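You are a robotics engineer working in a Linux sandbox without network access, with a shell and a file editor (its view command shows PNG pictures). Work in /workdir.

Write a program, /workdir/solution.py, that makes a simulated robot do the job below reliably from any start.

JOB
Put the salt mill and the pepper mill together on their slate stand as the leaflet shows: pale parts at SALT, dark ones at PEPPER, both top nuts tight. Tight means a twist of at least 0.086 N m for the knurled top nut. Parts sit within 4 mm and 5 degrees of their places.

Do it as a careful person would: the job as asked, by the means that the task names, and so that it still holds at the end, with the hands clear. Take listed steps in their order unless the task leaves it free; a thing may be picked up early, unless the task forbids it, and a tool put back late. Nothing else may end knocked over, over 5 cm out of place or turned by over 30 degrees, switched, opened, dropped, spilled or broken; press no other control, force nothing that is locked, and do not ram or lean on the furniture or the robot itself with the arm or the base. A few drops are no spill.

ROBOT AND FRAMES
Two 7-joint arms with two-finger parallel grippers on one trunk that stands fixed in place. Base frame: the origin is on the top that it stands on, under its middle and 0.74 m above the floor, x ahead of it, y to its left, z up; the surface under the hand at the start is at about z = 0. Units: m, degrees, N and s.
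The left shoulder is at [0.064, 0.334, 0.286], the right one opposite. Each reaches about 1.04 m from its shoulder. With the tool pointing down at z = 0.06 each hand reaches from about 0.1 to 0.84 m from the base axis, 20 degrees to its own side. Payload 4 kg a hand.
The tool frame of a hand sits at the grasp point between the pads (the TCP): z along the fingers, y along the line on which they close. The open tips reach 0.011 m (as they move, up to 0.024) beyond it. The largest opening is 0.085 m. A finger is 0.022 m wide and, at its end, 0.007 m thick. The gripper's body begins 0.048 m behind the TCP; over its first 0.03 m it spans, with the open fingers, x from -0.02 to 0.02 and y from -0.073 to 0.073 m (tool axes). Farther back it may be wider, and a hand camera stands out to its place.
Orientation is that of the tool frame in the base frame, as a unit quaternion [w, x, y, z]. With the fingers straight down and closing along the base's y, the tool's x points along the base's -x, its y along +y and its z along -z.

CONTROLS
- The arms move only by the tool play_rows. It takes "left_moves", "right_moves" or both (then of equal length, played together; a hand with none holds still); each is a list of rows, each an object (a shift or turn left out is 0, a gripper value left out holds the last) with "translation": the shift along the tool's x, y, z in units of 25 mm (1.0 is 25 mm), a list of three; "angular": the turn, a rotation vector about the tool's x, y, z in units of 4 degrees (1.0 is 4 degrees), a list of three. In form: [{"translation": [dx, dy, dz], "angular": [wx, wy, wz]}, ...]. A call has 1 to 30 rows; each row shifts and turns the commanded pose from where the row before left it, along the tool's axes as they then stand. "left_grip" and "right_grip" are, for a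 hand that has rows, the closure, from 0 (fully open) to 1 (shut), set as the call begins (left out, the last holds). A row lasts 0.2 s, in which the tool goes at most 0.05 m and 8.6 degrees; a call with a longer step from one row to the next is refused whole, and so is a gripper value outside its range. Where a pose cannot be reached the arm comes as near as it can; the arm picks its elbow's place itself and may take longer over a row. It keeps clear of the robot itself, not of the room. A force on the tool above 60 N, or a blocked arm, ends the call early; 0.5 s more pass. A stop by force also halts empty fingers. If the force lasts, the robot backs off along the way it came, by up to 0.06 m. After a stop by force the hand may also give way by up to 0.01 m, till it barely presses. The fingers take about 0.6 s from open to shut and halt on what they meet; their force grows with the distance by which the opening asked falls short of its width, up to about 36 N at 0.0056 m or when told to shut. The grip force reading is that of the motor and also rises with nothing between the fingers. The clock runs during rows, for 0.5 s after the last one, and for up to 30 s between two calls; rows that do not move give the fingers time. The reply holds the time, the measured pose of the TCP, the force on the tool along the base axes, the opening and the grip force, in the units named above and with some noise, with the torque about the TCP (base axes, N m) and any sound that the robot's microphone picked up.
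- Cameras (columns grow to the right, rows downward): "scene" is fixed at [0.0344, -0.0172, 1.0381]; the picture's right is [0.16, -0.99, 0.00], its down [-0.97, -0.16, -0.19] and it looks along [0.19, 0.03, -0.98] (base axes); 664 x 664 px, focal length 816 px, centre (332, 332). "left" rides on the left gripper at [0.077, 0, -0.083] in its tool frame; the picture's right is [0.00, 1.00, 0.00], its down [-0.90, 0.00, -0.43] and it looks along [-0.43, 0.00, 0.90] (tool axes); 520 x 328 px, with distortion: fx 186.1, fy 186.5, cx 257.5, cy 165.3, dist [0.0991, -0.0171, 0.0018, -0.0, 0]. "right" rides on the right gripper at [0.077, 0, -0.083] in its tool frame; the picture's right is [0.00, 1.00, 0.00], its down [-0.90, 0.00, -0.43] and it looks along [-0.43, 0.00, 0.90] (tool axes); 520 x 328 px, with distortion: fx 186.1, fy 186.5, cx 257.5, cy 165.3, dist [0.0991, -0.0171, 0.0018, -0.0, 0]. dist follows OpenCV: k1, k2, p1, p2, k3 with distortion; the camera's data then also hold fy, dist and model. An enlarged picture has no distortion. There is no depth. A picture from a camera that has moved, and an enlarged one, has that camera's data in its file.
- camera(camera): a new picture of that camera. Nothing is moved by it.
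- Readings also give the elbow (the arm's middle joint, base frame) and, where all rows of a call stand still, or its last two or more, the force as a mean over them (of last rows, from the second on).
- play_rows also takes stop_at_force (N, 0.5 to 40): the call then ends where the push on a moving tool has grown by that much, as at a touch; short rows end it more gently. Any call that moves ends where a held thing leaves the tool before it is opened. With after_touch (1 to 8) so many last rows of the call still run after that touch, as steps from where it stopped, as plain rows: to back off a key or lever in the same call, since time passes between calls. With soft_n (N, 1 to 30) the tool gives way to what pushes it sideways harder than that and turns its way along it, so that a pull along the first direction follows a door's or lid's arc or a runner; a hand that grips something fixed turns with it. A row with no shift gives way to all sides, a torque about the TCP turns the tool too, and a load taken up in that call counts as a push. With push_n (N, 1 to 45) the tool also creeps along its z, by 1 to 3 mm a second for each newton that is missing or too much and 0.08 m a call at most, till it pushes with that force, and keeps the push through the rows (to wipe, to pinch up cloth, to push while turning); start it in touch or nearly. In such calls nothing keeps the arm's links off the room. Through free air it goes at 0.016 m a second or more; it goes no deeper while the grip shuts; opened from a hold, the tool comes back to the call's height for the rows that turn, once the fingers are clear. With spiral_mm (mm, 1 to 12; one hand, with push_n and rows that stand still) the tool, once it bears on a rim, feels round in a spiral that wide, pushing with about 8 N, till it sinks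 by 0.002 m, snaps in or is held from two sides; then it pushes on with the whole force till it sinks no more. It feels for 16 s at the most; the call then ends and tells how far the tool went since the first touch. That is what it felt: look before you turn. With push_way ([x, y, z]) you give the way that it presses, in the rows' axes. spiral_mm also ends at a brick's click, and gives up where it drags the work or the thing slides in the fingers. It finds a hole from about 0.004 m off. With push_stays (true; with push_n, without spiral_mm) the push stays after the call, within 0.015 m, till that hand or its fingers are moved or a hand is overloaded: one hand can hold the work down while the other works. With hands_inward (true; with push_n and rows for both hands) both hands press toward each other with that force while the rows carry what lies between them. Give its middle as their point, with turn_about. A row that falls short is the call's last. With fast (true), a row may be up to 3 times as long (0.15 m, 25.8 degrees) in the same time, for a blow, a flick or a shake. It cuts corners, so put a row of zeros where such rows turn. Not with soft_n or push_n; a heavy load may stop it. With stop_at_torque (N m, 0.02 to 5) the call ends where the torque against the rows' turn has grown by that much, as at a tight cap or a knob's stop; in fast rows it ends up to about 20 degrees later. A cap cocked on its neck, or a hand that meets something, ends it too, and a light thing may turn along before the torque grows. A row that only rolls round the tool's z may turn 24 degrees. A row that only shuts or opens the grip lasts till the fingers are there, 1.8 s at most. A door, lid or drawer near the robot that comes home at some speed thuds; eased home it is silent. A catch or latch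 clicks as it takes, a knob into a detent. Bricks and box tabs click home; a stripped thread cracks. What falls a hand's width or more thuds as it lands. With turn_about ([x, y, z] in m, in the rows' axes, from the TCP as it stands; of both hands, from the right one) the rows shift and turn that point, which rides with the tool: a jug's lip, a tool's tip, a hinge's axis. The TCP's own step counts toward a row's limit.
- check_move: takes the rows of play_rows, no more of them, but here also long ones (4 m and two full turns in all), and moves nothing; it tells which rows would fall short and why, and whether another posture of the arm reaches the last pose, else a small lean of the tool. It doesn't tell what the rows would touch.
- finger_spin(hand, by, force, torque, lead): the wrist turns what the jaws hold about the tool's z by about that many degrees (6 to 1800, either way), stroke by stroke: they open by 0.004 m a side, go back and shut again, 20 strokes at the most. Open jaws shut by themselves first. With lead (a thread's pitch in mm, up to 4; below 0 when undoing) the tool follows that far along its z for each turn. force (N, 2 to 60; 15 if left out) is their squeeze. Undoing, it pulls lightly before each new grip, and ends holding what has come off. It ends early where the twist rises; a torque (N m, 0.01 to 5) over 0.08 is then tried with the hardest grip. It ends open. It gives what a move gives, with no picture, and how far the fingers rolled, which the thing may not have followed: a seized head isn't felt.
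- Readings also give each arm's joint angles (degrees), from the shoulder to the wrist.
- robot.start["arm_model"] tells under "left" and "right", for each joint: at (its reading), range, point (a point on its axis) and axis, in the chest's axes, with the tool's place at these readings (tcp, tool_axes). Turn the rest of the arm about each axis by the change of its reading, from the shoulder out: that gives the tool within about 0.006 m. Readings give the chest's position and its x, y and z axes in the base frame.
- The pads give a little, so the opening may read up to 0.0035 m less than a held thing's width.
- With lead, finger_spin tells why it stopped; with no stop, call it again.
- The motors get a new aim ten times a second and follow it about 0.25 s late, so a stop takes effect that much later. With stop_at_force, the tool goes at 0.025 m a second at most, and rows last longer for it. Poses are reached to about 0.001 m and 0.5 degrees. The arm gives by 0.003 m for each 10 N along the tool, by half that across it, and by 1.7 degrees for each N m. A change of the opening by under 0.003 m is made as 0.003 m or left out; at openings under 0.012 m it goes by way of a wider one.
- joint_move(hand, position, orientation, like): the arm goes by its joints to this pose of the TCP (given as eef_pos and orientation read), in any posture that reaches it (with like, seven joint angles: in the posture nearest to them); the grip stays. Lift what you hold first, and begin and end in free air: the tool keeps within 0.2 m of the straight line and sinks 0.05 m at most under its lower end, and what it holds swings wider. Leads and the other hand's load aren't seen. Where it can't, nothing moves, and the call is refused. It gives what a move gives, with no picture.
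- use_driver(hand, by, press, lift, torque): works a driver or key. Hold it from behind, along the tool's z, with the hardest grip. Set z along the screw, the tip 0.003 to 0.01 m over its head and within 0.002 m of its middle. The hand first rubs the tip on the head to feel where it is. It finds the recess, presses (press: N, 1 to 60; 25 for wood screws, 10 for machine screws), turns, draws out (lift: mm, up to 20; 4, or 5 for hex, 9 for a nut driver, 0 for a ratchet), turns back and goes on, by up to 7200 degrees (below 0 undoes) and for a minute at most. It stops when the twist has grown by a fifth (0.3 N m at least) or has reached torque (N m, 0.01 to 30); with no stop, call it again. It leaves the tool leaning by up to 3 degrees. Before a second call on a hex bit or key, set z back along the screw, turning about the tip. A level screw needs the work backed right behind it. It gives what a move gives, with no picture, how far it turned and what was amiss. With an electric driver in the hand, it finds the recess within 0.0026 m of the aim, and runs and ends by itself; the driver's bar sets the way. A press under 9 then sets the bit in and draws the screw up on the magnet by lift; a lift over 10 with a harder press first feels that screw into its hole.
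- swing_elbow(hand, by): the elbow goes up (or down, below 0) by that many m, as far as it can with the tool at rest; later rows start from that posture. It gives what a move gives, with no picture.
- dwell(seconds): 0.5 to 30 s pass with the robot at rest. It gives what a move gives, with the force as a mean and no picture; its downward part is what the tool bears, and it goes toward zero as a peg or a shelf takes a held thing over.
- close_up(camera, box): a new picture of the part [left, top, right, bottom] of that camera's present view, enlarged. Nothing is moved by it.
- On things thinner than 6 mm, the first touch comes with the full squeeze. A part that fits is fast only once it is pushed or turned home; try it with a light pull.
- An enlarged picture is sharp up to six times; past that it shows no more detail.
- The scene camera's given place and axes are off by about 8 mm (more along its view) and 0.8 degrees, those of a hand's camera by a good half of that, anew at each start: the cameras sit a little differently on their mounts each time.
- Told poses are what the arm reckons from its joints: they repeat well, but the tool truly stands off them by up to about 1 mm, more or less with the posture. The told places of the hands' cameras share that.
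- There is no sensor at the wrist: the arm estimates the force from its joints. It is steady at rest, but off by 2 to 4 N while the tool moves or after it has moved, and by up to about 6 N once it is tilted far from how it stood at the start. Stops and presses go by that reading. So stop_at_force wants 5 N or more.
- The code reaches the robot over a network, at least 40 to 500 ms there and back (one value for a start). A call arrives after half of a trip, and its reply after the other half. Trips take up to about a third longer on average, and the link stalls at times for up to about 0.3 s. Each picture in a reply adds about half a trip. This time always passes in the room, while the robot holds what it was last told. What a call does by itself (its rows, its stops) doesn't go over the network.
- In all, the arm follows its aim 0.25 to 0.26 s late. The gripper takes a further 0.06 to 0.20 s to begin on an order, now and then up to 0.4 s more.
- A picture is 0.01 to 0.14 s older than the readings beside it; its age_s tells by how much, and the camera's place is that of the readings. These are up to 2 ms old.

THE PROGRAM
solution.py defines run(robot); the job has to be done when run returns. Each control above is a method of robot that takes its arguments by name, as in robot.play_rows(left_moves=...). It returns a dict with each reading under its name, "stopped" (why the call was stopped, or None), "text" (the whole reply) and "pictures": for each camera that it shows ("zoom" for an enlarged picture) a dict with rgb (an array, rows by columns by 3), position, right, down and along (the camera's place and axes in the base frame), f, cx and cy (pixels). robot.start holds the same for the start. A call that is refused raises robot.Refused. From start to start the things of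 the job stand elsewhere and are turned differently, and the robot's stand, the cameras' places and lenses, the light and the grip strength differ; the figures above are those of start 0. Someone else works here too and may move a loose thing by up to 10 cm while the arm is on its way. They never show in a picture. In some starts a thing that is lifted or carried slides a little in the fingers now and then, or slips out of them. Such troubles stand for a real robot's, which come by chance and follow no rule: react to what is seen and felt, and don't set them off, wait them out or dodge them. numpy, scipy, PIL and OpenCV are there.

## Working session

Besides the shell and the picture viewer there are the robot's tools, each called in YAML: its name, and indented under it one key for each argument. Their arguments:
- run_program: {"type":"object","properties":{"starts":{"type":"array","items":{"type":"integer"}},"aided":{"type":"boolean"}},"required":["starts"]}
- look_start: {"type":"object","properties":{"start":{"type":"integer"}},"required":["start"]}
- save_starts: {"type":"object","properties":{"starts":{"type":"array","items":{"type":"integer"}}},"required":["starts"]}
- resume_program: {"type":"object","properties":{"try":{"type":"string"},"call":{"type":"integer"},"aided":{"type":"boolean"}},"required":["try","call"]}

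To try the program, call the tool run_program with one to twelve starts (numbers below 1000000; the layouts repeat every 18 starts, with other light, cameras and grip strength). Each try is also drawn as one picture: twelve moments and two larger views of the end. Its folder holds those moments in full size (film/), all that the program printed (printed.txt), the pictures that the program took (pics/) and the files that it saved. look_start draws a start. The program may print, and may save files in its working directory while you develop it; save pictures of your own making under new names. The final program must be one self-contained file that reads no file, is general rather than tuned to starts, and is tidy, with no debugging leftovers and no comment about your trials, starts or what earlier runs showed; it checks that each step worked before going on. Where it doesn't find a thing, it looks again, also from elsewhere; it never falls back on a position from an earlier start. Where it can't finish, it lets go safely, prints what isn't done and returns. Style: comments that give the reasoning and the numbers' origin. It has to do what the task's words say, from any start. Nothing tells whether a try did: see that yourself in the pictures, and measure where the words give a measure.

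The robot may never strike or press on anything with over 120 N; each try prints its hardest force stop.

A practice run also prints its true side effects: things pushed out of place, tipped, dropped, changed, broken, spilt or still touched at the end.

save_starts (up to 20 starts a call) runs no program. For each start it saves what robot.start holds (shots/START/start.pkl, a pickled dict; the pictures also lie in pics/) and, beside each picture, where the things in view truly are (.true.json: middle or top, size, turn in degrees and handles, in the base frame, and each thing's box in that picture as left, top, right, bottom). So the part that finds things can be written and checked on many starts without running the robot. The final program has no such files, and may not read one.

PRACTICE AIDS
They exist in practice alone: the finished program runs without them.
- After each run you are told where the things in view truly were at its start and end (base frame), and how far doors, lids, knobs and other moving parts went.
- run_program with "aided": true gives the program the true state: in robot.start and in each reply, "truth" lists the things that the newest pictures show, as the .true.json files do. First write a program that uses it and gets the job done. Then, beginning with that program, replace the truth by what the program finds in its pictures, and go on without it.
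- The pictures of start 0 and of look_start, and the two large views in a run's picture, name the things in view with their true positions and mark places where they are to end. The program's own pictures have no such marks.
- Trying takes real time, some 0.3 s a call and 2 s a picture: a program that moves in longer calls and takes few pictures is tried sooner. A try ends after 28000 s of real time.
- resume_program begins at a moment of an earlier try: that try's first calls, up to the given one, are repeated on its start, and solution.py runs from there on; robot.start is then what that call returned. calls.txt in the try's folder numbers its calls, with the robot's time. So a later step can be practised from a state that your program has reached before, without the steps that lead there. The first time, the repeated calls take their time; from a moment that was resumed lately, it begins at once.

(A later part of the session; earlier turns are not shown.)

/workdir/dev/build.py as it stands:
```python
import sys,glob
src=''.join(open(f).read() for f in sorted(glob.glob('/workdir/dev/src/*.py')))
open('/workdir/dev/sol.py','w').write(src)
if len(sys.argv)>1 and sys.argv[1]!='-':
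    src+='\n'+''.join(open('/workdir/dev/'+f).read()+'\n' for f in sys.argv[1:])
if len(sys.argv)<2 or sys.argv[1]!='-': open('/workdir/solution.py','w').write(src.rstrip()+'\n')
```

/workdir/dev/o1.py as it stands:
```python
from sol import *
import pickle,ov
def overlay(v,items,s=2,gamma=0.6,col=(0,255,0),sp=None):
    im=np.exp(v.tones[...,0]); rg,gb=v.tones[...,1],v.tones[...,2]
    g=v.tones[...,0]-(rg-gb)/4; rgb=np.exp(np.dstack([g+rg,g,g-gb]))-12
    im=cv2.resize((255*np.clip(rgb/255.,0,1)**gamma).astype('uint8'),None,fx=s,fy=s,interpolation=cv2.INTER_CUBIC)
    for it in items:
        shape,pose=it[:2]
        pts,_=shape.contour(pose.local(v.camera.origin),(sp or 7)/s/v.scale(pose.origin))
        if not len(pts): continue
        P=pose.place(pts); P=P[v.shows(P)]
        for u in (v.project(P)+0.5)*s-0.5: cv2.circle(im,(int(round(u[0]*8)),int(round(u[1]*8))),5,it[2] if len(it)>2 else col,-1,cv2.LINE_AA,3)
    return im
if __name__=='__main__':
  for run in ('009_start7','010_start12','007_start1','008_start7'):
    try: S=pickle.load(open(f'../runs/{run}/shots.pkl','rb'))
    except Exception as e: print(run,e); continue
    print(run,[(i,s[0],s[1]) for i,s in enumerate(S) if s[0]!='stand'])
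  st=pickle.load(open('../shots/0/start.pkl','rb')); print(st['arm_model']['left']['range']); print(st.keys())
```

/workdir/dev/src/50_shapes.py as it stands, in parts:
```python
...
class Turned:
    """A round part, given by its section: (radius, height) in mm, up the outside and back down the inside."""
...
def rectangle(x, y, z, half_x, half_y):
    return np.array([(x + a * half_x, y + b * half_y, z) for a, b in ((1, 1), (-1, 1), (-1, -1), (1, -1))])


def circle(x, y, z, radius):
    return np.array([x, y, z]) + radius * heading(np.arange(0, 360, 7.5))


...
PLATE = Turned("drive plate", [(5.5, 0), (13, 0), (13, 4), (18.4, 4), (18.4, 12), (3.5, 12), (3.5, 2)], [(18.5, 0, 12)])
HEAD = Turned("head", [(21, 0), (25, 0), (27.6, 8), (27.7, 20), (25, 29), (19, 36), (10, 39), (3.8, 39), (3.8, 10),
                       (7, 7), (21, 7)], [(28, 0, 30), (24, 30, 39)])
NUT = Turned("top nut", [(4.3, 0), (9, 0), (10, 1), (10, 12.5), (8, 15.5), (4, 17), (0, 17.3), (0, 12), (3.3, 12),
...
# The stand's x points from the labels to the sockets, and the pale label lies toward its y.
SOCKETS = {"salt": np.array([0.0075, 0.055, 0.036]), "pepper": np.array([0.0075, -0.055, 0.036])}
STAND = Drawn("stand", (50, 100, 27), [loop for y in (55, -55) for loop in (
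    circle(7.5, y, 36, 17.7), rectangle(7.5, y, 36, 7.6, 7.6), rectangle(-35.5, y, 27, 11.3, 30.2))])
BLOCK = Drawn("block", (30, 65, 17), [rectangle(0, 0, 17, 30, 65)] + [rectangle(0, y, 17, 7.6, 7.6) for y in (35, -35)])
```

View /workdir/v/m.png

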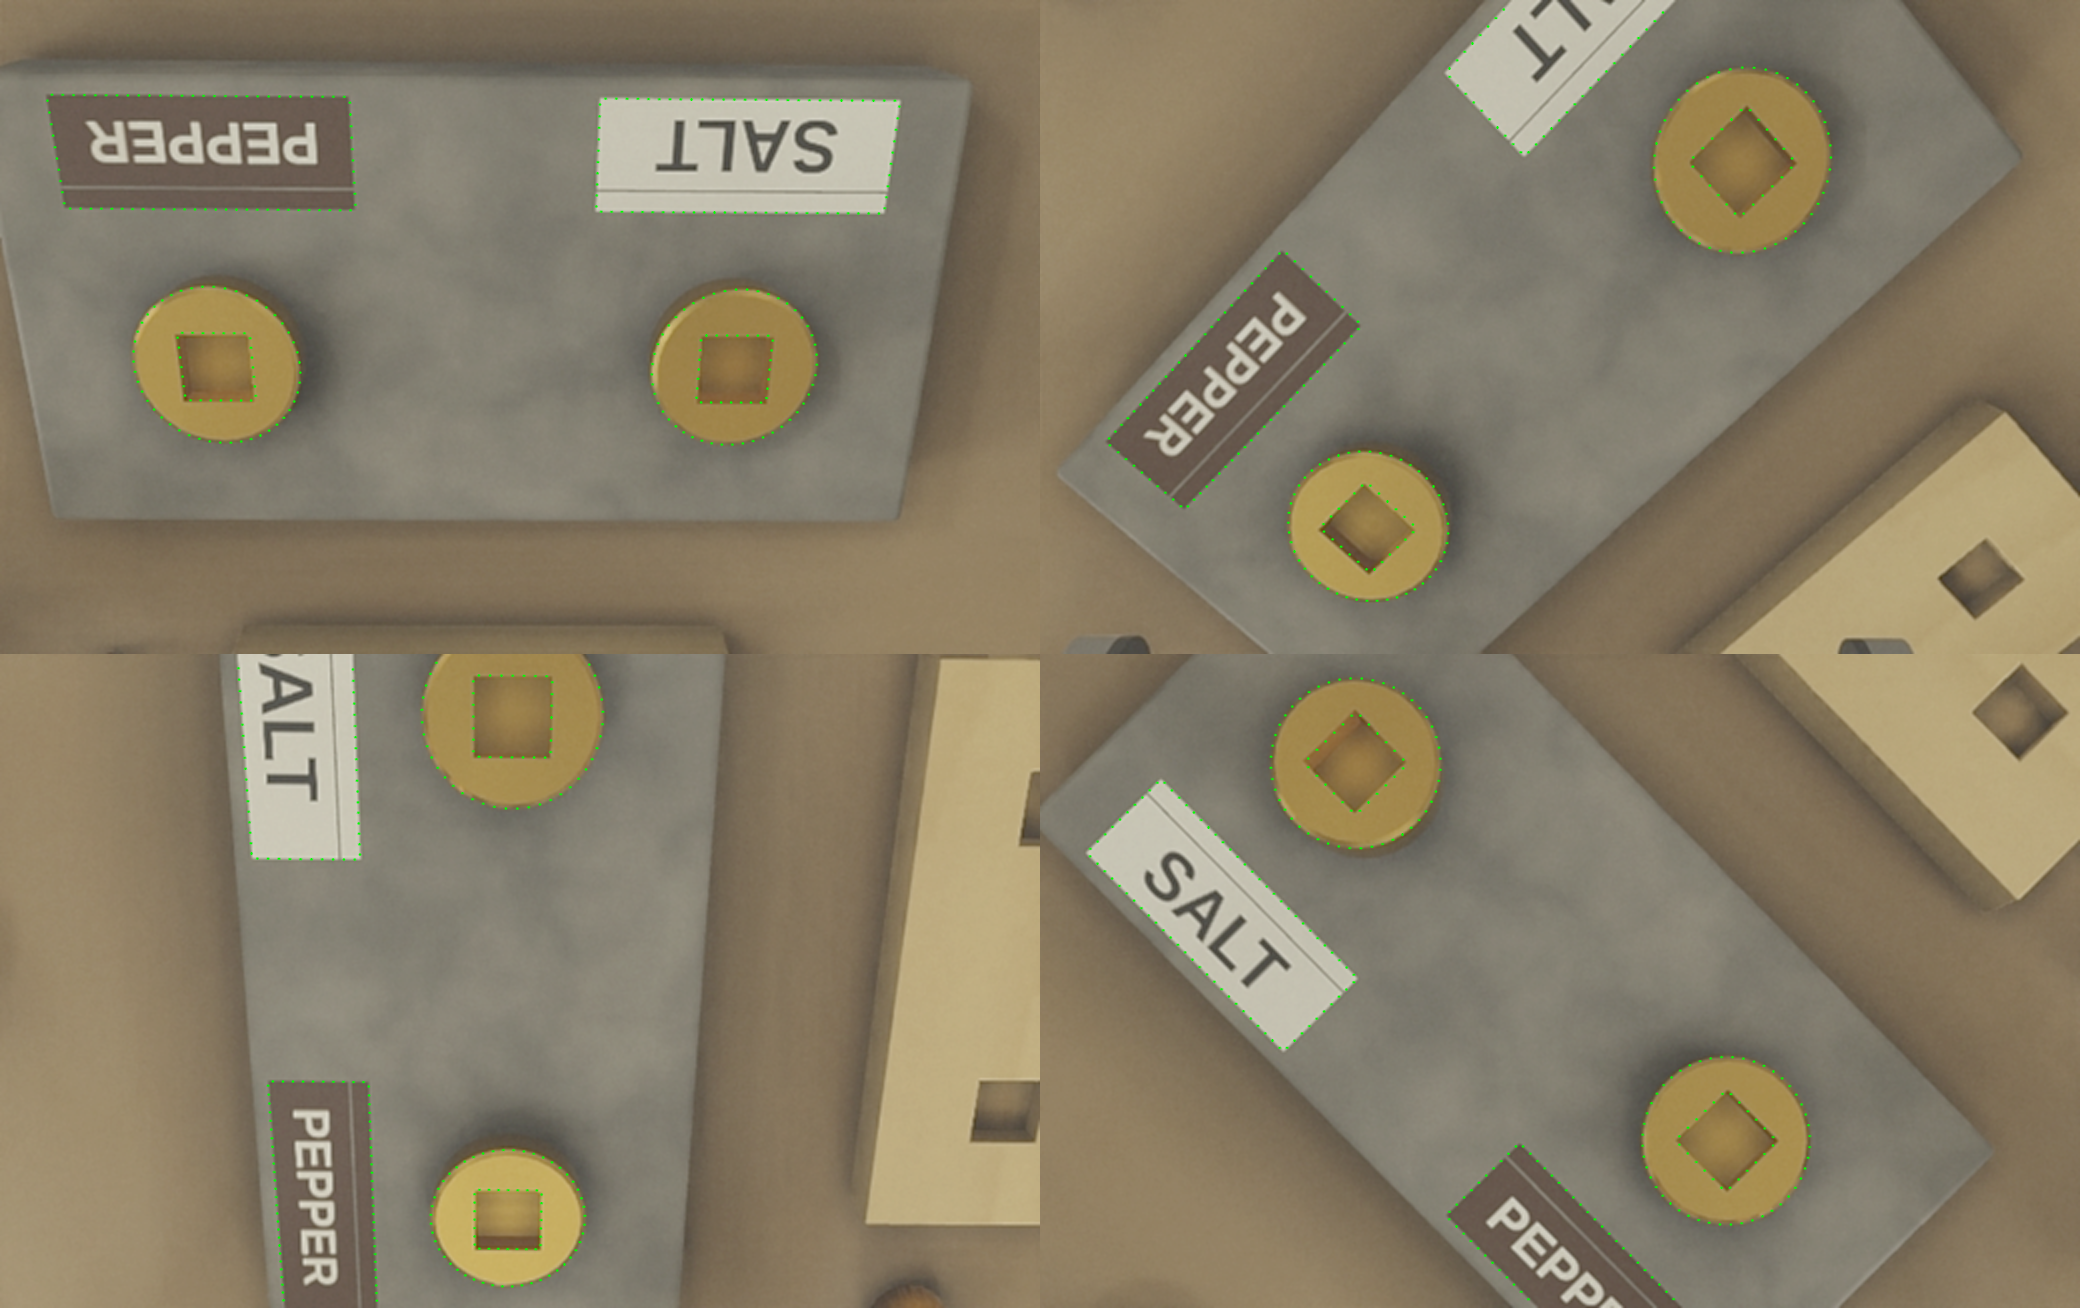

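```bash
cd /workdir/dev; python3 - <<'E'
p='src/50_shapes.py'; s=open(p).read()
a=s.index('RING = '); b=s.index('HEAD = ')
s=s[:a]+'''RING = Turned("grinding ring", [(12.4, 0), (18.5, 0), (18.5, 13.2), (12.4, 13.2)], [(18.5, 0, 14)])
BARREL = Turned("barrel", [(20.5, 0), (27.3, 0), (28.6, 8), (27.9, 21), (24.5, 34), (22.7, 48), (22.9, 62), (24.7, 77), (26.3, 89.5), (25.3, 91),
                           (13.9, 91), (13.9, 25.5), (20.5, 25.5)], [(28.5, 0, 35), (26.3, 35, 91)])
PLATE = Turned("drive plate", [(5.5, 0), (13, 0), (13, 4), (18.4, 4), (18.4, 11.8), (3.5, 11.8), (3.5, 2.6)], [(18.5, 0, 12)])
'''+s[b:]
s=s.replace('''[(21, 0), (25, 0), (27.6, 8), (27.7, 20), (25, 29), (19, 36), (10, 39), (3.8, 39), (3.8, 10),
                       (7, 7), (21, 7)]''','''[(21.5, 0), (25.6, 0), (28.3, 8), (28.5, 18), (26, 29), (19.5, 37), (10, 39.3), (3.6, 39.3), (3.6, 10),
                       (7, 7), (21.5, 7)]''')
s=s.replace('''circle(7.5, y, 36, 17.7), rectangle(7.5, y, 36, 7.6, 7.6), rectangle(-35.5, y, 27, 11.3, 30.2))''','''circle(7.5, y, 35, 17.6), rectangle(7.5, y, 35, 7.6, 7.6), rectangle(-35.3, y, 26.3, 11.3, 30.1))''').replace("for y in (55, -55)","for y in (55.1, -55.1)").replace("0.055, 0.036","0.0551, 0.0355").replace("(50, 100, 27)","(50, 100, 26)")
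open(p,'w').write(s)
E
python3 build.py -; python3 b1.py barrel >/tmp/o; cat /tmp/o;  python3 b1.py head nut spindle
```

```text
barrel 4 0.74 [-0.88 -1.18  1.32] -0.1
barrel 4 0.79 [ 1.58 -0.55  1.96] 0.57
[(19.9, 0.0), (27.4, 0.0), (28.6, 7.3), (28.0, 20.7), (24.4, 33.9), (23.0, 48.0), (22.8, 62.0), (24.9, 77.0), (26.3, 89.5), (25.9, 90.9), (13.9, 90.9), (13.9, 25.8), (19.9, 25.8)]
    [-0.91 -1.14  1.04] [np.float64(0.81), np.float64(0.79), np.float64(0.85), np.float64(0.8)]
    [ 1.57 -0.6   1.88] [np.float64(0.79), np.float64(0.8), np.float64(0.77), np.float64(0.84)]
head 4 0.77 [-0.61 -0.5  -0.91] -1.27
head 4 0.76 [-0.64  0.44 -0.62] -1.97
[(21.5, 0.0), (24.8, 0.0), (27.8, 8.6), (28.2, 18.9), (26.1, 28.7), (20.0, 35.8), (10.0, 39.2), (3.7, 39.2), (3.7, 10.0), (7.0, 7.0), (21.5, 7.0)]
    [-0.35 -0.65 -0.45] [np.float64(0.96), np.float64(0.98), np.float64(0.97), np.float64(0.98)]
    [-0.55  0.45 -0.37] [np.float64(0.96), np.float64(0.97), np.float64(0.97), np.float64(0.98)]
nut 4 0.72 [-0.99 -0.99 -0.2 ] -0.1
nut 4 0.84 [-0.06 -0.58 -1.78] -1.27
nut 4 0.79 [ 1.01 -0.6  -0.28] 0.57
nut 4 0.82 [-0.8  -0.08 -1.65] -1.97
[(4.3, 0.0), (8.7, 0.0), (10.0, 1.9), (10.0, 11.5), (8.0, 15.6), (4.0, 17.0), (0.0, 17.3), (0.0, 12.0), (3.3, 12.0), (3.3, 1.0)]
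    [-0.92 -0.68 -0.16] [np.float64(0.94), np.float64(0.94), np.float64(0.93), 0.0]
    [-0.16 -0.56 -1.48] [np.float64(0.91), np.float64(0.9), np.float64(0.9), 0.0]
    [ 1.13 -0.47 -0.28] [np.float64(0.82), np.float64(0.95), np.float64(0.92), np.float64(0.91)]
    [-0.76 -0.12 -1.68] [np.float64(0.88), np.float64(0.92), np.float64(0.94), np.float64(0.9)]
spindle 4 0.79 [-0.34 -0.46 -0.76] -1.27
spindle 4 0.76 [-0.49 -0.07 -0.63] -1.27
spindle 4 0.78 [-0.88 -0.31 -0.4 ] -1.97
spindle 4 0.75 [ 0.03  0.22 -0.5 ] -1.97
[(0.0, 6.9), (15.6, 6.9), (16.3, 10.0), (11.2, 10.0), (11.0, 14.2), (4.3, 24.3), (2.9, 24.3), (2.9, 137.6), (0.0, 137.6)]
    [-0.34 -0.48 -0.88] [np.float64(0.84), np.float64(0.8), np.float64(0.79), np.float64(0.8)]
    [-0.5  -0.06 -0.8 ] [np.float64(0.81), np.float64(0.8), np.float64(0.79), np.float64(0.82)]
    [-0.86 -0.29 -0.68] [np.float64(0.83), np.float64(0.83), np.float64(0.79), np.float64(0.8)]
    [ 0.03  0.23 -0.68] [np.float64(0.81), np.float64(0.74), np.float64(0.79), np.float64(0.78)]
```

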